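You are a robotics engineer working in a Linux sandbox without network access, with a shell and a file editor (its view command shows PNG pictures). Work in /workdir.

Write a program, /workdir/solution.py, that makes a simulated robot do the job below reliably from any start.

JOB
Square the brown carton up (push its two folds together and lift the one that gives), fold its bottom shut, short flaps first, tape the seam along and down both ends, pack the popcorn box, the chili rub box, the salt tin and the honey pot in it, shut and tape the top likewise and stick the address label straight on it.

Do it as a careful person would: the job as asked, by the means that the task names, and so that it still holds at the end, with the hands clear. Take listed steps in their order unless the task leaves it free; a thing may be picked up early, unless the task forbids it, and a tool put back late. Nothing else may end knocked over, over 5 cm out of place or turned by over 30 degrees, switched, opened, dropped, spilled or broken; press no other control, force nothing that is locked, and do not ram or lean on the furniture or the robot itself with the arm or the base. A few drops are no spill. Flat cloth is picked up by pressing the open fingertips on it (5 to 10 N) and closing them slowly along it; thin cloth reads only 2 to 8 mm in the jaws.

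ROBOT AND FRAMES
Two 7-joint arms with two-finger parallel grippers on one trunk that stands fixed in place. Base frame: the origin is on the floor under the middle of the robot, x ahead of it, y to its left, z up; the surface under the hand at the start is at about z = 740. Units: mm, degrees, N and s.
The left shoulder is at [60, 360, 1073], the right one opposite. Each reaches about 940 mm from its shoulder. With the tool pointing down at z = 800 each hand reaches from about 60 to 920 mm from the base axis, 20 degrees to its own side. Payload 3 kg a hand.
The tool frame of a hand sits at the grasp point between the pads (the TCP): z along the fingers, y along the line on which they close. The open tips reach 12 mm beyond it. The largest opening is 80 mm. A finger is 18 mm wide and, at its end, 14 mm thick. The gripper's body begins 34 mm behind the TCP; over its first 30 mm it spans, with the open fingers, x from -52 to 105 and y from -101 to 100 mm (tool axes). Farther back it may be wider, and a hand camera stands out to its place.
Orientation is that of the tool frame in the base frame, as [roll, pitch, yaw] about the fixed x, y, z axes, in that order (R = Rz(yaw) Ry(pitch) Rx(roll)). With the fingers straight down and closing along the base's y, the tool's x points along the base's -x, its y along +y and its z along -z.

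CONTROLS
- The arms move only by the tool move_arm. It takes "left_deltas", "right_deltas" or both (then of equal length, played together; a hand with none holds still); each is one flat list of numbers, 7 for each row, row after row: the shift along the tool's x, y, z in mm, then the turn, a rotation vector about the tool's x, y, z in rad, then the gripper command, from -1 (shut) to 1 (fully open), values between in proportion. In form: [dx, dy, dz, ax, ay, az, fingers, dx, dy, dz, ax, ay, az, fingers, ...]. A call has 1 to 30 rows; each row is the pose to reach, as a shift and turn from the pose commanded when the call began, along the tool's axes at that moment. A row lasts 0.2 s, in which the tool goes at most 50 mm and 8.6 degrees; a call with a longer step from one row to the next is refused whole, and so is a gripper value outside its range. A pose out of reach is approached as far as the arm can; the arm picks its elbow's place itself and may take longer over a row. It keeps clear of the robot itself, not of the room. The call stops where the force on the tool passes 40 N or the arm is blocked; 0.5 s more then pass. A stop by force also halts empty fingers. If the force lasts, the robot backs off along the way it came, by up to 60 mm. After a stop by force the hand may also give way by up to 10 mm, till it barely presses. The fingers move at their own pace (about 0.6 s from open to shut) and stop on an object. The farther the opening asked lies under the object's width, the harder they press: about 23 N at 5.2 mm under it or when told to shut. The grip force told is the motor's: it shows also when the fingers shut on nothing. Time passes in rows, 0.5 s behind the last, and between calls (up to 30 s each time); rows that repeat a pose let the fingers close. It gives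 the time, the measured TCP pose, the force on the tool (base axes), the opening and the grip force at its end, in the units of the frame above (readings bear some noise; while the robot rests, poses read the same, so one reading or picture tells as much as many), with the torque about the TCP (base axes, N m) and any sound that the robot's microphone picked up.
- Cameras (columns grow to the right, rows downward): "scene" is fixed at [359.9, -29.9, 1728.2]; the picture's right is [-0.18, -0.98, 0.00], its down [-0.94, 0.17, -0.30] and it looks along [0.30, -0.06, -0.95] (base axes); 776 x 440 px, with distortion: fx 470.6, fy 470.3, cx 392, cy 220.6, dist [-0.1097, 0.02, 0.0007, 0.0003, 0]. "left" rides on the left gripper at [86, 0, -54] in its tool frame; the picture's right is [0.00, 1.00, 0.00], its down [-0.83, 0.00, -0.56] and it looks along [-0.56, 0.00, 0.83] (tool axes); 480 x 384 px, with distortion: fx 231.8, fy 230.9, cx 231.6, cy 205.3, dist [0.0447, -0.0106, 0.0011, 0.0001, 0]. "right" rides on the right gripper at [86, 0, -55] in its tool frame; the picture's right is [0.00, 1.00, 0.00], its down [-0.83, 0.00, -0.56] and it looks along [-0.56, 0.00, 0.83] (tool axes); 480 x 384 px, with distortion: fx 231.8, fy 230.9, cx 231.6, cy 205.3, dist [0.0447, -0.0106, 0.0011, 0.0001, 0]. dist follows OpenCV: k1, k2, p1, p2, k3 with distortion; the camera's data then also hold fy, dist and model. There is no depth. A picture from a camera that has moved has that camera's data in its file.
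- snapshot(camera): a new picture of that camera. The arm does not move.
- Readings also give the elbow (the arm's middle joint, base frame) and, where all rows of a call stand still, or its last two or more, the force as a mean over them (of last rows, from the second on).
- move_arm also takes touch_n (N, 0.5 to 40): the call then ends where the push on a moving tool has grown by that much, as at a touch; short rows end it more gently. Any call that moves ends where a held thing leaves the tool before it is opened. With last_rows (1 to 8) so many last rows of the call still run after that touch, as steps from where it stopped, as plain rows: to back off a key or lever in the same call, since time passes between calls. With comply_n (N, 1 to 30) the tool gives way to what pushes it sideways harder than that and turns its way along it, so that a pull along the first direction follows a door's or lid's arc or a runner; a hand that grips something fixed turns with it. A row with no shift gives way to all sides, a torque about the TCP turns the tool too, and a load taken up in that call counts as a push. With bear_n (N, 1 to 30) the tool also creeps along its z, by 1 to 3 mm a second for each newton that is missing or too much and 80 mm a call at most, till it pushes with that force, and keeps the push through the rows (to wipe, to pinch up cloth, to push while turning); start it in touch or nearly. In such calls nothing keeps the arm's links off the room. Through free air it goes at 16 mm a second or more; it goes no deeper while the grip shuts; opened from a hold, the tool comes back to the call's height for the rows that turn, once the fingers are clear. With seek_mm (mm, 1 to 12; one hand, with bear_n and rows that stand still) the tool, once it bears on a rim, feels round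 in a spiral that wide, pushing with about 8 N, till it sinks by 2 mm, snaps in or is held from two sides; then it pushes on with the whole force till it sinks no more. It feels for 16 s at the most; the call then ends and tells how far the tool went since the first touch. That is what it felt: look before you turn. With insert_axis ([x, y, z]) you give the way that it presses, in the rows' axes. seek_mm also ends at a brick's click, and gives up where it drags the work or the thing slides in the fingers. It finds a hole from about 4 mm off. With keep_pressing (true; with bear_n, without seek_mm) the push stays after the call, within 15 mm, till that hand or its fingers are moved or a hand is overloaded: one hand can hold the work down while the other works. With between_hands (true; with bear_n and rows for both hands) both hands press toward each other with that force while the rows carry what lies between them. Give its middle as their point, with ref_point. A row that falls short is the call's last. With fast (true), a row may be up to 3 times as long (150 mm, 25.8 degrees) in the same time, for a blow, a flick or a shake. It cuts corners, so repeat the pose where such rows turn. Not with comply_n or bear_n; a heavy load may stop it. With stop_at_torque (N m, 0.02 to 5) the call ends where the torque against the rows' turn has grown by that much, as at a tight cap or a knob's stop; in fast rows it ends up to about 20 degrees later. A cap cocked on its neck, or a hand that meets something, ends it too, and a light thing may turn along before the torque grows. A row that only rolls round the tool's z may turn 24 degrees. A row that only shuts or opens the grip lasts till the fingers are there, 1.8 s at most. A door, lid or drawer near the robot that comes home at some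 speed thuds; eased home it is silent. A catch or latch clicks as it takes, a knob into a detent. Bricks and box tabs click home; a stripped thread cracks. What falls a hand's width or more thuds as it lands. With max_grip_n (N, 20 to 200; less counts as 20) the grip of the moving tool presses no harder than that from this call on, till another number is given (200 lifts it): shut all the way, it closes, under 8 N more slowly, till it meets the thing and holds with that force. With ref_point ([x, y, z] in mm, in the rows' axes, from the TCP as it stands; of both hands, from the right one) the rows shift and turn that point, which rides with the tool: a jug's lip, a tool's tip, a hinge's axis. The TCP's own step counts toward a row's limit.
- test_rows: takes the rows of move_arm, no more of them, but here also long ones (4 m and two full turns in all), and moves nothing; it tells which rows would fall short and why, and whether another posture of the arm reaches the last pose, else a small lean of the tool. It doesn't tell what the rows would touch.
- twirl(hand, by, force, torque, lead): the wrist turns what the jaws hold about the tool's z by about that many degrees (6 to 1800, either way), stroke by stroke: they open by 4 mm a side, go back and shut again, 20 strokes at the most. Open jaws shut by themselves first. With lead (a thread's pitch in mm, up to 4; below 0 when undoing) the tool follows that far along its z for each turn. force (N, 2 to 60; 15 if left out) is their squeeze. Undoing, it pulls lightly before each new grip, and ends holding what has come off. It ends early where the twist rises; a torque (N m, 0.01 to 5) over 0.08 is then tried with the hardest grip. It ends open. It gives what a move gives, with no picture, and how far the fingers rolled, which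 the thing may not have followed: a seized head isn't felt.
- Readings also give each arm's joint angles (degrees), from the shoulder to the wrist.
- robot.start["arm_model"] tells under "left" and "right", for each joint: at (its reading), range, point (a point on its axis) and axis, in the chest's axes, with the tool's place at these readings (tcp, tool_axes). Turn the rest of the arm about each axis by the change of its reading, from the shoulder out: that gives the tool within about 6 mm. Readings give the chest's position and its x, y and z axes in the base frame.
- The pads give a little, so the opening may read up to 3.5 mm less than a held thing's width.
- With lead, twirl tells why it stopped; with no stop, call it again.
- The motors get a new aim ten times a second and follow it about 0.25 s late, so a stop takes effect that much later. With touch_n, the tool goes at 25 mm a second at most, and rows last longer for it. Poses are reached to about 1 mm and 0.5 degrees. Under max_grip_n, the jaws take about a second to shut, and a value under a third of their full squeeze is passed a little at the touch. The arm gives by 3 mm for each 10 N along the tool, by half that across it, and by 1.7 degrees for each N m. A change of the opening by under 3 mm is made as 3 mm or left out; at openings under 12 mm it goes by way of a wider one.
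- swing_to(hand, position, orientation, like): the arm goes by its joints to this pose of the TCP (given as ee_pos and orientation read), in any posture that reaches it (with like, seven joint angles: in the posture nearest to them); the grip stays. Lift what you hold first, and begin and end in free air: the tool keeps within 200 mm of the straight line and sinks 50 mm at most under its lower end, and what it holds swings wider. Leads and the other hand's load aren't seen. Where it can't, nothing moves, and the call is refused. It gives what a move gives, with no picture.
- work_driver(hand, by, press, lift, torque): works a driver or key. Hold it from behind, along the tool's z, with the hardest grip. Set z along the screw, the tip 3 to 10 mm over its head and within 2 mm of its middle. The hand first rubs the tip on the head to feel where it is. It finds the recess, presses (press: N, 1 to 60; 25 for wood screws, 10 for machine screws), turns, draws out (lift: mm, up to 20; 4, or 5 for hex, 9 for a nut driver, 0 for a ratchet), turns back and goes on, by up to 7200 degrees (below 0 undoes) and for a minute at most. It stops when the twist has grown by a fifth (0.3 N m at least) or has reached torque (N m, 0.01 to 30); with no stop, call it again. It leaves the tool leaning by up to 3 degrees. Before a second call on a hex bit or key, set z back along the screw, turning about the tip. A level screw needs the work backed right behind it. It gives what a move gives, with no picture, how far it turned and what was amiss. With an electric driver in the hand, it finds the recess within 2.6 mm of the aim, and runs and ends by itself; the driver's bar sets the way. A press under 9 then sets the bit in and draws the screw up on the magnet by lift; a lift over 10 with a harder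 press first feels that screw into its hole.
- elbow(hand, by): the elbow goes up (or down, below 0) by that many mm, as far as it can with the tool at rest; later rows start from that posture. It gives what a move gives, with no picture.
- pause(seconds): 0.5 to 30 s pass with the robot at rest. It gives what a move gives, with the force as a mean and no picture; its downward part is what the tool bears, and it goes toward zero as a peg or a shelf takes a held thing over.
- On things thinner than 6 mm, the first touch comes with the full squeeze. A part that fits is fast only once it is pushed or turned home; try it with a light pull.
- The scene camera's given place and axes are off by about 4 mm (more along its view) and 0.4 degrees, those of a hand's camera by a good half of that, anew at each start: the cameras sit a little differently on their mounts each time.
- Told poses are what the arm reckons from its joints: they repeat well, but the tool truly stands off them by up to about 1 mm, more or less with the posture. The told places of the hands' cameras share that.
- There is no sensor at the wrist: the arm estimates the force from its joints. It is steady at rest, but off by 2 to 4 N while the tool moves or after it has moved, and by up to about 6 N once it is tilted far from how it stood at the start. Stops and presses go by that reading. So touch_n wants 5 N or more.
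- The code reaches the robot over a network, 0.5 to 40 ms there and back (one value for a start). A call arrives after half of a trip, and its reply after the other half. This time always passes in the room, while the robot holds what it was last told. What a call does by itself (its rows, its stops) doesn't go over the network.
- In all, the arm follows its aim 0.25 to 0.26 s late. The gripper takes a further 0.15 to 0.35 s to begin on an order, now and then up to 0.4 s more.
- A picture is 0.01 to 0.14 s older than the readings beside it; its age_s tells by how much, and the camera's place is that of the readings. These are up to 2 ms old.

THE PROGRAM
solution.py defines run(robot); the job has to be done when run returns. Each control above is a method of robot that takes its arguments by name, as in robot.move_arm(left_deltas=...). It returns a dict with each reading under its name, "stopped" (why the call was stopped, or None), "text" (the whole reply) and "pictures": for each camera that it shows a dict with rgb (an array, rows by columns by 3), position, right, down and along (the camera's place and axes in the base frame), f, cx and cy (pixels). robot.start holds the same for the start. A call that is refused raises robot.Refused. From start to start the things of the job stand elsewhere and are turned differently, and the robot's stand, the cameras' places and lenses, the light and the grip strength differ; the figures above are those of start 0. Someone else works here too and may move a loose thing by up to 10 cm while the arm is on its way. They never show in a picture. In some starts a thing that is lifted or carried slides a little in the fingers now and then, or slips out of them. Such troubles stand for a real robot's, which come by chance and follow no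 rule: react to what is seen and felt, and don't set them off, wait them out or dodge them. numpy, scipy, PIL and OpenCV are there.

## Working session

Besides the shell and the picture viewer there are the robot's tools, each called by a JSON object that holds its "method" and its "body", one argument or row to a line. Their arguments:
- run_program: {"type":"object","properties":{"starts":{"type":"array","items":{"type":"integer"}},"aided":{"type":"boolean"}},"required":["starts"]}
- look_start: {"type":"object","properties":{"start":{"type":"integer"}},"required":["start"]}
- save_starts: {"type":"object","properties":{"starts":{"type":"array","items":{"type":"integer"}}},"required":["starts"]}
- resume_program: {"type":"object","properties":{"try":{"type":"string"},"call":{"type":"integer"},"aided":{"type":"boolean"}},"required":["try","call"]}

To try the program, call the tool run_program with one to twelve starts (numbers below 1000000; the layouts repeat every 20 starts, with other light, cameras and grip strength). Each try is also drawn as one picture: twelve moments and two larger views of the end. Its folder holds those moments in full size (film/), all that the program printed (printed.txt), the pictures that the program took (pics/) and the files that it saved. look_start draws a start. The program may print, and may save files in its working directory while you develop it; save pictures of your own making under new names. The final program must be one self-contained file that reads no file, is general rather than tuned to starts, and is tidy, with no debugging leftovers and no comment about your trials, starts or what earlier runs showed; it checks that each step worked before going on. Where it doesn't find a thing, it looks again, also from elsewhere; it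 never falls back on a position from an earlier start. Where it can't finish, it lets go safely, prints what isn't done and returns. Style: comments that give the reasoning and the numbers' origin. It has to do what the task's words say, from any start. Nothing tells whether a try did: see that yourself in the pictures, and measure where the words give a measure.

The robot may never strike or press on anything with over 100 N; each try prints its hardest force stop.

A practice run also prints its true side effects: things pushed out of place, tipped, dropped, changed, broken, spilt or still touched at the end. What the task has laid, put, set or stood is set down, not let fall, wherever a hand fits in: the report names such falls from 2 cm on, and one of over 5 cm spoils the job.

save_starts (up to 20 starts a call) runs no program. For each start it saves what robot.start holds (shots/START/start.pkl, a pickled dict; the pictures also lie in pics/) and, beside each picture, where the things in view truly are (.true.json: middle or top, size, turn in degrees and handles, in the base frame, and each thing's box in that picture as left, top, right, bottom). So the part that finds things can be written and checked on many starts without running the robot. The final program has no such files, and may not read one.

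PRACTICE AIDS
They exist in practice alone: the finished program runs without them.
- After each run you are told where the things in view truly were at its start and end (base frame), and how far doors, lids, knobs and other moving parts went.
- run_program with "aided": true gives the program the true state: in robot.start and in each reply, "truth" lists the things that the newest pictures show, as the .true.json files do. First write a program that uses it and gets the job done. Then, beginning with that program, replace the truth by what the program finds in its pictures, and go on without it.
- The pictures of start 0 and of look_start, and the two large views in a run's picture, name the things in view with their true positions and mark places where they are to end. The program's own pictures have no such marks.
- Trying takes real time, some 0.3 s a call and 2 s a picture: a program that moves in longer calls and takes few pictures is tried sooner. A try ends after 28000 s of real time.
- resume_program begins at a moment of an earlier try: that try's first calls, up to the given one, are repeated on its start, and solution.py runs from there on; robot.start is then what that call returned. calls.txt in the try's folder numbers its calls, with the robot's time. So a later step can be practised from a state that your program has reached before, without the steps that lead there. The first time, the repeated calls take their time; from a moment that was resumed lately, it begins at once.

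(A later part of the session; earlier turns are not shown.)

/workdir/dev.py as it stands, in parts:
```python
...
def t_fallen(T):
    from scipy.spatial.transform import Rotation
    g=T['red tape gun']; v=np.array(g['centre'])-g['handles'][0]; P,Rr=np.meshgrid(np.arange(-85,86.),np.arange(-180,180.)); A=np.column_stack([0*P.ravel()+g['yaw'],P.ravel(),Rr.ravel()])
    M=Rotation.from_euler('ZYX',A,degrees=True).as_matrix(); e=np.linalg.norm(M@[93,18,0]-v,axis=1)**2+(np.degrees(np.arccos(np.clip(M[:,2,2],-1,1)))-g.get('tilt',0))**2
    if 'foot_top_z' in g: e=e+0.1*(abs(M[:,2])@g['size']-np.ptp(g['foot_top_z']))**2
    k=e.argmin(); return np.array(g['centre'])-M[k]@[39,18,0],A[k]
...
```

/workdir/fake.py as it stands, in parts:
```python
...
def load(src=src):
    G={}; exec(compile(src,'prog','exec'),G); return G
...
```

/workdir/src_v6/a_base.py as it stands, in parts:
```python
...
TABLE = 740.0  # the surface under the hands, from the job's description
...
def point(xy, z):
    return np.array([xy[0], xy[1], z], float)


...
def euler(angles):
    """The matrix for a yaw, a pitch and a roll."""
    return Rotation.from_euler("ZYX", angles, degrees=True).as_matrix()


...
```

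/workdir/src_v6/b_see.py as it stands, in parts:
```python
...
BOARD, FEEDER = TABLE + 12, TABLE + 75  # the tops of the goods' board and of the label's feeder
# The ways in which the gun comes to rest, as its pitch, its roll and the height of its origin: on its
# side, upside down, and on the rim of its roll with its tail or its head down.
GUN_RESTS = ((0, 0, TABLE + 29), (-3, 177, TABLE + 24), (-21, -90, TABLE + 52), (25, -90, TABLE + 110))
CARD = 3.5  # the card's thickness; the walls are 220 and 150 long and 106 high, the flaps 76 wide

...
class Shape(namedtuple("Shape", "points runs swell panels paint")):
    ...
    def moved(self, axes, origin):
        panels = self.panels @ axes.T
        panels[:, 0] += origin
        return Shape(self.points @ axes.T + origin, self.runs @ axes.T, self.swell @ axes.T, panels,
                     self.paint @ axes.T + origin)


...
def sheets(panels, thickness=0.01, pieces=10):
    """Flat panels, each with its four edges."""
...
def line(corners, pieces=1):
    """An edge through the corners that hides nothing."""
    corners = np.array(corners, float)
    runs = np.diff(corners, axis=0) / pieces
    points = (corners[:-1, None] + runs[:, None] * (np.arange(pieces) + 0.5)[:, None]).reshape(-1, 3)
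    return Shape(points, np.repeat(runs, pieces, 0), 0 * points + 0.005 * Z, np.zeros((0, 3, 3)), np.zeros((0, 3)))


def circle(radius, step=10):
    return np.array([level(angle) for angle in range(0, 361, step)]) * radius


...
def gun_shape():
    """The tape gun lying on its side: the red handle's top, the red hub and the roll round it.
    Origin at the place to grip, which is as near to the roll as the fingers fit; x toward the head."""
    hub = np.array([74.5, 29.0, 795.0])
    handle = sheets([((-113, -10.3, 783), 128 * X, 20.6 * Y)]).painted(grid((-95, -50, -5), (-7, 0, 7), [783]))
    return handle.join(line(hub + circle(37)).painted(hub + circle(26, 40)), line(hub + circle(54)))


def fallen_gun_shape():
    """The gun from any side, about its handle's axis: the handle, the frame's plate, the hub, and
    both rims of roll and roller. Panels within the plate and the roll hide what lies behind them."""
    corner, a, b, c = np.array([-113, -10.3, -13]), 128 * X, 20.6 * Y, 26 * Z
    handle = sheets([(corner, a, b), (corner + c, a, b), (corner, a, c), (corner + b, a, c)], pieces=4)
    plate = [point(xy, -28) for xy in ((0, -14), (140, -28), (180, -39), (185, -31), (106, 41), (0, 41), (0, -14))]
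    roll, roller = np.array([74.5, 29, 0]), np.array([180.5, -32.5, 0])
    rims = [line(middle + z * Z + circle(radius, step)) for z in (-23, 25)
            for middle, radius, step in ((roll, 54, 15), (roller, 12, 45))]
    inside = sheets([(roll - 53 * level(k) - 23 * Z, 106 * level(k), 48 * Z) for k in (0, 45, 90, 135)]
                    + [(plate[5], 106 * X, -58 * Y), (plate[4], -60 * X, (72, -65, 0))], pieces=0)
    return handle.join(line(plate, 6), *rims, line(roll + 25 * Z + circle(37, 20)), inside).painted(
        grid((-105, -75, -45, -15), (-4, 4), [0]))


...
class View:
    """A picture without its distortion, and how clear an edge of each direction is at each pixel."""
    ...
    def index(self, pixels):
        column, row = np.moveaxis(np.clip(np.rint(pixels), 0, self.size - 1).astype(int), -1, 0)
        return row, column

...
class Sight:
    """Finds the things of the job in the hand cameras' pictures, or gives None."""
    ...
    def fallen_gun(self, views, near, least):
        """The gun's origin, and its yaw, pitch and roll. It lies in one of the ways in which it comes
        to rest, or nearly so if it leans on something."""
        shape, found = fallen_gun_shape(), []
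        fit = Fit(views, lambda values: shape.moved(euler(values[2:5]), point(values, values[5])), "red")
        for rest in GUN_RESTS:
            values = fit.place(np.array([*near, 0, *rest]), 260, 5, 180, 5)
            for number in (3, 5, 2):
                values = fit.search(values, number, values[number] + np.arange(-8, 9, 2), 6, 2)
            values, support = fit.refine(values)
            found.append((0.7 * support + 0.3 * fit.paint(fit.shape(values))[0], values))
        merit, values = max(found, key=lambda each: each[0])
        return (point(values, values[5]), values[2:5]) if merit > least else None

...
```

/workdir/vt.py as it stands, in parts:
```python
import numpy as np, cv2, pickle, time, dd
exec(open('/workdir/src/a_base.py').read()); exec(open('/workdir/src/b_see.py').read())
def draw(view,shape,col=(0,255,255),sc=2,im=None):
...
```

```bash
cd /workdir && cat t_fall.py; cat dd.py; python - <<'E'
s=open('src/b_see.py').read()
def rep(a,b):
    global s
    assert s.count(a)==1,(s.count(a),a)
    s=s.replace(a,b)
a=s.index('# The ways in which the gun comes to rest'); b=s.index('CARD = 3.5')
s=s[:a]+'''ROLL = np.array([74.5, 29.0, 0.0])  # the middle of the gun's roll (radius 54), from where its handle is gripped
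# The ways in which the gun comes to rest, as its pitch, its roll and the height of that middle: on its
# side, upside down, and on the rim of its roll, anywhere from tail down to head down.
GUN_RESTS = [(0, 0, TABLE + 29), (-3, 177, TABLE + 29)] + [(pitch, -90, TABLE + 53) for pitch in (-21, 2, 25, 48)]
'''+s[b:]
rep('''    hub = np.array([74.5, 29.0, 795.0])
''','''    hub = point(ROLL, 795)
''')
rep('''    roll, roller = np.array([74.5, 29, 0]), np.array([180.5, -32.5, 0])
    rims = [line(middle + z * Z + circle(radius, step)) for z in (-23, 25)
            for middle, radius, step in ((roll, 54, 15), (roller, 12, 45))]
    inside = sheets([(roll - 53''','''    rims = [line(middle + z * Z + circle(radius, step)) for z in (-23, 25)
            for middle, radius, step in ((ROLL, 54, 15), (np.array([180.5, -32.5, 0]), 12, 45))]
    inside = sheets([(ROLL - 53''')
rep("line(roll + 25 * Z + circle(37, 20))","line(ROLL + 25 * Z + circle(37, 20))")
rep('''        shape, found = fallen_gun_shape(), []
''','''        shape, found = fallen_gun_shape().moved(np.eye(3), -ROLL), []
''')
rep('''values[number] + np.arange(-8, 9, 2), 6, 2)''','''values[number] + np.arange(-12, 13, 3), 6, 2)''')
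rep('''        return (point(values, values[5]), values[2:5]) if merit > least else None''','''        return (point(values, values[5]) - euler(values[2:5]) @ ROLL, values[2:5]) if merit > least else None''')
open('src/b_see.py','w').write(s)
E
```

```text
import sys,glob,time,numpy as np,cv2,dd,fake,dev
from multiprocessing import Pool
G=fake.load(); globals().update({k:v for k,v in G.items() if k[0]!='_'})
def draw(view,p,shape):
    cam=np.array([[p['f'],0,p['cx']],[0,p['fy'],p['cy']],[0,0,1]]); im=cv2.undistort(p['rgb'],cam,np.array(p['dist'],float))
    seen,sw,runs=view.outline(shape); px=view.pixels(shape.points[seen])
    for a,r in zip(px,runs): cv2.line(im,tuple(np.int32(np.clip(a-r/2,-999,999)*8)),tuple(np.int32(np.clip(a+r/2,-999,999)*8)),(0,255,0),1,cv2.LINE_AA,3)
    return im
def one(f):
    d=dd.load(f); pics=d['pics']; views=[View(p) for p in pics]
    for v,p in zip(views,pics): v.eye=v.eye-p['tool']['right'][1]@d['mount'].get('right',np.zeros(3))
    t=time.time(); S=Sight(None,None); r=S.fallen_gun(views,*d.get('args',(pics[1]['tool']['right'][0]-100*level(190),260))); T=dev.t_fallen(d['T']) if 'red tape gun' in d['T'] else None
    if not r: return f'{f[5:-11]} None {dev.fmt(T)} {np.round(S.dbg,2)[:,0]}',[]
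    o,a=r; e=''
    if T: R=euler(T[1]); ang=np.degrees(Rotation.from_matrix(R.T@euler(a)).as_rotvec()); e=f"{'BAD' if abs(ang).max()>12 or abs((o-T[0])@R).max()>8 else ''} err {((o-T[0])@R).round()} {ang.round()} true {T[0].round()} {T[1]}"
    else: e=f'{o.round()} {a.round()}'
    return f'{f[5:-11]} {e} {[round(float(m),2) for m,_ in S.dbg]} {[int(m) for _,m in S.dbg]} {time.time()-t:.0f}s',[draw(v,p,fallen_gun_shape().moved(euler(a),o)) for v,p in zip(views,pics)]
if __name__=='__main__':
    F=[f for f in sorted(glob.glob('runs/*/d*_fallen.pkl')) if (any(a in f for a in sys.argv[1:]) if sys.argv[1:] else not(f[5:16] in('082_start41','082_start71','082_start73') and int(f[-14:-11])>13))]
    with Pool(2) as P: R=P.map(one,F,1)
    for t,_ in R: print(t)
    dd.sheet([i for _,ims in R for i in ims][:16],4,'/tmp/m.png',0.8)
import pickle,glob,cv2,numpy as np
def load(f):
    d=pickle.load(open(f,'rb'))
    for p in d['pics']: p['rgb']=np.ascontiguousarray(cv2.imdecode(p['png'],1)[...,::-1])
    return d
def get(run,n): return load(glob.glob(f'/workdir/runs/{run}_*/d{n:03d}_*.pkl')[0])
def sheet(ims,cols,out='/workdir/v/m1.png',sc=1):
    ims=[cv2.resize(i,None,fx=sc,fy=sc,interpolation=cv2.INTER_AREA if sc<1 else cv2.INTER_CUBIC) for i in ims]; h=max(i.shape[0] for i in ims); w=max(i.shape[1] for i in ims)
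    W=np.zeros((h*((len(ims)+cols-1)//cols),w*cols,3),np.uint8)
    for k,i in enumerate(ims): W[k//cols*h:k//cols*h+i.shape[0],k%cols*w:k%cols*w+i.shape[1]]=i
    cv2.imwrite(out,W[...,::-1])
if __name__=='__main__':
    import sys
    sheet([p['rgb'] for n in sys.argv[3:] for p in get(sys.argv[1],int(n))['pics']],int(sys.argv[2]))
```

```bash
cd /workdir && cat > t_fall.py <<'E'
import sys,glob,time,numpy as np,cv2,dd,fake,dev,pickle
from multiprocessing import Pool
G=fake.load(fake.src.replace('''        merit, values = max(found, key=lambda each: each[0])
        return (point''','''        merit, values = max(found, key=lambda each: each[0]); self.dbg=[round(float(m),2) for m,_ in found]
        return (point''')); globals().update({k:v for k,v in G.items() if k[0]!='_'})
def one(f):
    d=dd.load(f); pics=d['pics']; views=[View(p) for p in pics]
    for v,p in zip(views,pics): v.eye=v.eye-p['tool']['right'][1]@d['mount'].get('right',np.zeros(3))
    t=time.time(); S=Sight(None,None); o,a=S.fallen_gun(views,d['args'][0],0); T=dev.t_fallen(d['T']) if 'red tape gun' in d['T'] else None
    if T: R=euler(T[1]); ang=np.degrees(Rotation.from_matrix(R.T@euler(a)).as_rotvec()); e=f"{'BAD' if abs(ang).max()>8 or abs((o-T[0])@R).max()>8 else ''} err {abs((o-T[0])@R).max():.0f} {abs(ang).max():.0f} true {dev.fmt(T[0].round())}{dev.fmt(T[1])}"
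    else: e=f'{o.round()} {a.round()}'
    return f'{f[5:-11].replace("_start","/")} {d["args"][1]} {e} {S.dbg} {time.time()-t:.0f}s'
if __name__=='__main__':
    F=[];seen={}
    for f in sorted(glob.glob('runs/08[3-9]*/d*_fallen.pkl')):
        if sys.argv[1:] and not any(a in f for a in sys.argv[1:]): continue
        d=pickle.load(open(f,'rb')); g=d['T'].get('red tape gun',{}); k=(f[:18],str(g.get('centre')),d['args'][1] if len(d['args'])>1 else 0)
        if k in seen or len(d['args'])<2 or (g.get('tilt')==0 and d['args'][1]>0.6): continue
        seen[k]=1; F.append(f)
    with Pool(2) as P:
        for t in P.map(one,F,1): print(t)
E
export OMP_NUM_THREADS=1; time python t_fall.py
```

```text
083/41/d003 0.5 [ 886. -149.  766.] [-100.    0.  180.] [0.59, 0.8, 0.64, 0.41, 0.42, 0.45] 12s
083/41/d004 0.75 [ 887. -149.  765.] [-100.    0.  179.] [0.62, 0.78, 0.63, 0.41, 0.42, 0.41] 11s
084/71/d003 0.5 [961. -59. 795.] [-135.  -21.  -90.] [0.38, 0.42, 0.62, 0.39, 0.32, 0.4] 11s
084/71/d004 0.75 [956. -59. 796.] [-134.  -21.  -90.] [0.39, 0.4, 0.63, 0.4, 0.41, 0.42] 11s
085/47/d016 0.5  err 2 1 true (525,-585,769)(-22,0,0) [0.9, 0.6, 0.63, 0.65, 0.38, 0.38] 12s
085/47/d056 0.5  err 2 1 true (578,-378,792)(-139,-21,-90) [0.57, 0.58, 0.85, 0.54, 0.34, 0.3] 12s
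085/47/d057 0.75  err 1 1 true (578,-378,792)(-139,-21,-90) [0.58, 0.57, 0.86, 0.47, 0.36, 0.34] 12s
086/121/d016 0.5  err 1 1 true (573,-410,792)(-129,-21,-90) [0.52, 0.54, 0.85, 0.5, 0.33, 0.34] 13s
086/121/d017 0.75  err 2 1 true (573,-410,792)(-129,-21,-90) [0.52, 0.54, 0.85, 0.45, 0.42, 0.33] 11s
086/121/d021 0.5  err 2 1 true (587,-552,769)(-30,0,0) [0.91, 0.69, 0.67, 0.58, 0.38, 0.44] 12s
086/121/d030 0.5  err 2 1 true (664,-370,792)(-169,-21,-90) [0.6, 0.58, 0.87, 0.47, 0.33, 0.3] 12s
086/121/d031 0.75  err 2 1 true (664,-370,792)(-169,-21,-90) [0.56, 0.58, 0.87, 0.48, 0.32, 0.32] 12s
086/121/d035 0.5  err 1 1 true (600,-558,769)(-27,0,0) [0.89, 0.66, 0.65, 0.44, 0.4, 0.48] 13s
086/121/d044 0.5  err 1 1 true (545,-458,868)(-175,48,-90) [0.38, 0.37, 0.37, 0.47, 0.61, 0.86] 19s
086/121/d045 0.75  err 1 1 true (545,-458,868)(-175,48,-90) [0.39, 0.31, 0.36, 0.44, 0.61, 0.86] 17s
086/122/d016 0.5  err 2 1 true (718,-391,792)(-174,-21,-90) [0.58, 0.63, 0.86, 0.43, 0.4, 0.34] 12s
086/122/d017 0.75  err 2 1 true (718,-391,792)(-174,-21,-90) [0.59, 0.61, 0.84, 0.43, 0.34, 0.36] 12s
086/122/d021 0.5  err 2 1 true (590,-554,769)(-25,0,0) [0.9, 0.67, 0.69, 0.64, 0.37, 0.51] 13s
086/122/d030 0.5  err 1 1 true (894,-305,868)(-178,48,-90) [0.4, 0.45, 0.41, 0.51, 0.7, 0.85] 14s
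086/122/d031 0.75  err 3 1 true (894,-305,868)(-178,48,-90) [0.39, 0.4, 0.44, 0.46, 0.65, 0.81] 13s
086/123/d016 0.5  err 4 1 true (895,-267,850)(-140,25,-90) [0.49, 0.48, 0.55, 0.7, 0.75, 0.69] 13s
086/123/d017 0.75  err 6 3 true (895,-267,850)(-140,25,-90) [0.48, 0.45, 0.5, 0.69, 0.81, 0.65] 12s
086/123/d018 0.5  err 2 1 true (598,-532,769)(-36,0,0) [0.91, 0.7, 0.66, 0.51, 0.46, 0.39] 12s
086/123/d026 0.5  err 2 1 true (542,-466,868)(-146,48,-90) [0.32, 0.32, 0.36, 0.42, 0.67, 0.82] 20s
086/123/d027 0.75  err 1 1 true (542,-466,868)(-146,48,-90) [0.3, 0.41, 0.4, 0.45, 0.65, 0.82] 19s
086/124/d016 0.5 [ 803. -125.  767.] [-107.   -0.   -1.] [0.76, 0.6, 0.67, 0.46, 0.45, 0.4] 12s
086/124/d017 0.75 [ 803. -124.  767.] [-108.   -0.   -1.] [0.77, 0.62, 0.68, 0.53, 0.43, 0.45] 12s
086/124/d018 0.5  err 3 2 true (692,-584,769)(-35,0,0) [0.91, 0.71, 0.67, 0.45, 0.4, 0.31] 12s
086/125/d016 0.5  err 3 1 true (685,-476,792)(178,-21,-90) [0.58, 0.57, 0.86, 0.49, 0.36, 0.41] 11s
086/125/d017 0.75  err 3 1 true (685,-476,792)(178,-21,-90) [0.55, 0.6, 0.83, 0.48, 0.35, 0.33] 12s
086/125/d018 0.5  err 2 1 true (609,-547,769)(-18,0,0) [0.91, 0.72, 0.67, 0.66, 0.4, 0.44] 12s
086/125/d026 0.5  err 2 1 true (712,-347,850)(-171,26,-90) [0.35, 0.38, 0.41, 0.54, 0.86, 0.72] 14s
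086/125/d027 0.75  err 2 1 true (712,-347,850)(-171,26,-90) [0.35, 0.4, 0.41, 0.52, 0.85, 0.76] 14s
086/125/d032 0.5  err 4 2 true (595,-544,769)(-31,0,0) [0.9, 0.7, 0.73, 0.53, 0.45, 0.49] 13s
086/125/d041 0.5  err 1 1 true (664,-405,792)(-171,-21,-90) [0.58, 0.57, 0.85, 0.47, 0.34, 0.37] 13s
086/125/d042 0.75  err 1 1 true (664,-405,792)(-171,-21,-90) [0.55, 0.58, 0.85, 0.45, 0.32, 0.31] 12s
086/125/d043 0.5  err 4 1 true (590,-562,769)(-24,0,0) [0.89, 0.69, 0.65, 0.64, 0.37, 0.44] 12s
086/125/d051 0.5  err 2 1 true (566,-652,769)(-17,0,0) [0.91, 0.72, 0.7, 0.68, 0.38, 0.33] 12s
086/126/d044 0.5  err 2 1 true (728,-371,792)(-170,-21,-90) [0.53, 0.57, 0.87, 0.49, 0.35, 0.35] 12s
086/126/d045 0.75  err 1 1 true (728,-371,792)(-170,-21,-90) [0.59, 0.62, 0.87, 0.47, 0.37, 0.33] 12s
086/126/d049 0.5  err 2 1 true (593,-556,769)(-24,0,0) [0.91, 0.7, 0.66, 0.64, 0.47, 0.34] 13s
086/126/d058 0.5  err 2 2 true (549,-464,868)(178,48,-90) [0.4, 0.37, 0.33, 0.52, 0.62, 0.85] 19s
086/126/d059 0.75  err 1 1 true (549,-464,868)(178,48,-90) [0.32, 0.31, 0.39, 0.41, 0.71, 0.87] 19s
086/128/d041 0.5  err 1 1 true (813,-303,827)(-170,4,-90) [0.49, 0.57, 0.54, 0.86, 0.51, 0.39] 15s
086/128/d042 0.75  err 2 0 true (813,-303,827)(-170,4,-90) [0.48, 0.59, 0.61, 0.86, 0.52, 0.4] 14s
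086/129/d016 0.5 [ 793. -164.  769.] [-107.    0.   -1.] [0.7, 0.51, 0.58, 0.42, 0.44, 0.43] 12s
086/129/d017 0.75 [ 794. -164.  769.] [-107.    1.   -1.] [0.7, 0.5, 0.6, 0.41, 0.46, 0.43] 13s
real	5m22.488s
user	10m28.756s
sys	0m0.989s
```

```bash
cd /workdir && cat mk.sh && wc -l src/*.py
```

```text
#!/bin/bash
# mk.sh truth|dev|final [extra.py]
cd /workdir
B=src/b_see.py; [ -f $B ] || B=src/b_stub.py
cat src/a_base.py $B src/c_job.py > solution.py
[ "$1" = final ] && exit 0
[ "$1" = truth ] && echo "USE_TRUTH = True" >> solution.py
[ -n "$2" ] && cat $2 >> solution.py
cat devtail.py >> solution.py
python -c "import ast;ast.parse(open('solution.py').read())"
  221 src/a_base.py
  455 src/b_see.py
   23 src/b_stub.py
  867 src/c_job.py
 1566 total
```

```bash
cd /workdir && cat src/a_base.py
```

```text
"""Sets up the brown carton, packs it, tapes it shut and labels it.

The way through the job follows from how the things behave:
- The flat carton opens only when its folds are pushed together while one of them is lifted.
- Creases spring back by 50 to 60 degrees, but creep when they are held. So walls and short flaps
  are bent well past their place and held there, and one hand holds the long flaps down while the
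  other one tapes.
- The carton is light and slides easily. It is worked on from two sides at once, and it is moved
  to wherever both arms reach for the next step.

Everything is found by laying a model of its edges on the hand cameras' pictures. The sizes in the
models are measured on the things themselves. Each step checks its result by sight, feel or sound;
after a failure the hands let go, look again and repeat the step. Units: mm, degrees, N and s.
"""
import re
from collections import namedtuple
from contextlib import suppress
from copy import copy
from functools import partial
from itertools import cycle, product

import cv2
import numpy as np
from scipy.ndimage import map_coordinates
from scipy.spatial.transform import Rotation, Slerp

# ---------------------------------------------------------------------------- geometry
HANDS = ("left", "right")
X, Y, Z = np.eye(3)
TABLE = 740.0  # the surface under the hands, from the job's description


def cs(angle):
    return np.cos(np.radians(angle))


def sn(angle):
    return np.sin(np.radians(angle))


def level(heading):
    """The level unit vector with this heading."""
    return np.array([cs(heading), sn(heading), 0.0])


def point(xy, z):
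    return np.array([xy[0], xy[1], z], float)


def unit(v):
    return np.asarray(v, float) / np.linalg.norm(v)


def turned(axis, angle):
    """The matrix of a turn about this axis."""
    return Rotation.from_rotvec(unit(axis) * np.radians(angle)).as_matrix()


def euler(angles):
    """The matrix for a yaw, a pitch and a roll."""
    return Rotation.from_euler("ZYX", angles, degrees=True).as_matrix()


def frame(z, x):
    """Tool axes with the fingers along z and the camera's side as near to x as can be."""
    z = unit(z)
    x = unit(x - z * (x @ z))
    return np.column_stack([x, np.cross(z, x), z])


def leaning(side, lean):
    """Fingers down, the wrist leaning by `lean` toward `side`, the camera on that side."""
    return frame(-side * sn(lean) - Z * cs(lean), side * cs(lean) - Z * sn(lean))


def reaching(heading, lean):
    """Fingers down and, by `lean`, toward the heading; the camera on that side."""
    return leaning(level(heading), -lean)


def placed(feature, where, axes):
    """The tool pose that brings `feature` (tool frame) to `where`."""
    return where - axes @ np.asarray(feature, float), axes


def sides(left):
    """Each hand with the side that it works from."""
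    return (("left", left), ("right", -left))


# Places on the hand. The tips are 12 mm beyond the TCP and a finger is 18 mm wide; the outer edge
# is the one on the camera's side.
TIP = (0, 0, 12)
INNER_EDGE = (-9, 0, 12)
OUTER_EDGE = (9, 0, 12)
DOWN = leaning(-X, 0)


class Trouble(Exception):
    """A step did not go as it should."""


class OutOfReach(Trouble):
    """The hand has gone only as far as the arm can."""


def check(holds, otherwise):
    if not holds:
        raise Trouble(otherwise)


# ---------------------------------------------------------------------------- moving
class Arms:
    """Moves the hands through poses (position, axes) in the base frame. `aim` is the commanded
    pose, from which the rows of a call count; a hand that presses on something stands off it."""

    def __init__(self, robot):
        self.robot, self.now = robot, robot.start
        self.aim = {hand: self.pose(hand) for hand in HANDS}
        self.opening = {hand: 80.0 for hand in HANDS}
        self.sounds = []

    def pose(self, hand):
        axes = Rotation.from_euler("xyz", self.now[hand + "_orientation"], degrees=True)
        return np.array(self.now[hand + "_ee_pos"], float), axes.as_matrix()

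    def force(self, hand):
        return np.array(self.now[hand + "_force"], float)

    def width(self, hand):
        return self.now[hand + "_width"]

    def joints(self, hand):
        return np.array(self.now[hand + "_joint angles"], float)

    def go(self, *stations, step=45, turn=8, rows=1, jaws=None, **options):
        """Straight lines through stations ({hand: pose}), by at most `step` mm and `turn` degrees
        a row (the robot allows 50 and 8.6) and in at least `rows` rows to each. Returns whether a
        touch that was asked for ended the move."""
        self.opening.update(jaws or {})
        paths = {hand: [] for station in stations for hand in station}
        at = {hand: self.aim[hand] for hand in paths}
        for station in stations:
            count = rows
            for hand, (p, axes) in station.items():
                angle = np.degrees(Rotation.from_matrix(at[hand][1].T @ axes).magnitude())
                need = max(np.linalg.norm(p - at[hand][0]) / step, angle / turn)
                count = max(count, int(np.ceil(need)))
            for hand, (p0, axes0) in at.items():
                p1, axes1 = at[hand] = station.get(hand, at[hand])
                between = Slerp([0, 1], Rotation.from_matrix([axes0, axes1]))
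                paths[hand] += [(p0 + (p1 - p0) * k, between(k).as_matrix())
                                for k in np.linspace(0, 1, count + 1)[1:]]
        total = len(next(iter(paths.values())))
        return any(self.play({hand: path[first:first + 30] for hand, path in paths.items()}, options)
                   for first in range(0, total, 30))

    def call(self, control, **arguments):
        """Keeps the readings of the reply, and the words for what the microphone picked up."""
        try:
            self.now = getattr(self.robot, control)(**arguments)
        except self.robot.Refused as refusal:
            raise Trouble(f"{control} was refused: {refusal}") from None
        self.sounds += re.findall(r"\w+", " ".join(re.findall("heard:(.*)", self.now["text"])))

    def play(self, paths, options):
        """One call of move_arm. Any stop but a touch that was asked for is Trouble."""
        deltas = {}
        for hand, path in paths.items():
            p0, axes0 = self.aim[hand]
            deltas[hand + "_deltas"] = [
                float(value) for p, axes in path
                for value in (*axes0.T @ (p - p0), *Rotation.from_matrix(axes0.T @ axes).as_rotvec(),
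                              self.opening[hand] / 40 - 1)]
        self.call("move_arm", **deltas, **options)
        stopped = self.now["stopped"]
        if not stopped and "out of reach" not in self.now["text"]:
            self.aim.update({hand: path[-1] for hand, path in paths.items()})
            return False
        self.settle()
        if not stopped:
            raise OutOfReach("a pose is out of reach")
        check("as much as was asked" in stopped, stopped)
        return True

    def settle(self):
        """After a stop the robot's aim is where it stands, no longer where it was sent."""
        self.aim = {hand: self.pose(hand) for hand in HANDS}

    def shift(self, **by):
        self.go({hand: (self.aim[hand][0] + d, self.aim[hand][1]) for hand, d in by.items()}, step=30)

    def grip(self, hand, opening):
        """Returns the width that the jaws come to. Five rows cover their delay and their travel."""
        self.go({hand: self.aim[hand]}, rows=5, jaws={hand: opening})
        return self.width(hand)

    def wait(self, seconds):
        self.call("pause", seconds=seconds)

    def swing(self, hand, pose, like):
        """Goes to the pose by the joints, ending in the posture nearest to `like`."""
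        orientation = Rotation.from_matrix(pose[1]).as_euler("xyz", degrees=True)
        self.call("swing_to", hand=hand, position=pose[0].tolist(), orientation=orientation.tolist(),
                  like=[float(angle) for angle in like])
        self.aim[hand] = pose
        if self.now["stopped"]:
            self.settle()
            raise Trouble("the swing was stopped: " + self.now["stopped"])

    def feel(self, station, depths, push, enough):
        """Goes on through station(depth) till push() has grown by `enough` since the first
        depth, which is to be in free air. Returns that depth, or None if nothing resisted.
        Unlike a stop by touch_n, this leaves the push on, also that of the other hand."""
        self.go(station(depths[0]), step=6)
        free = push()
        for depth in depths[1:]:
            self.go(station(depth), step=3)
            if push() - free >= enough:
                return depth
        return None
```

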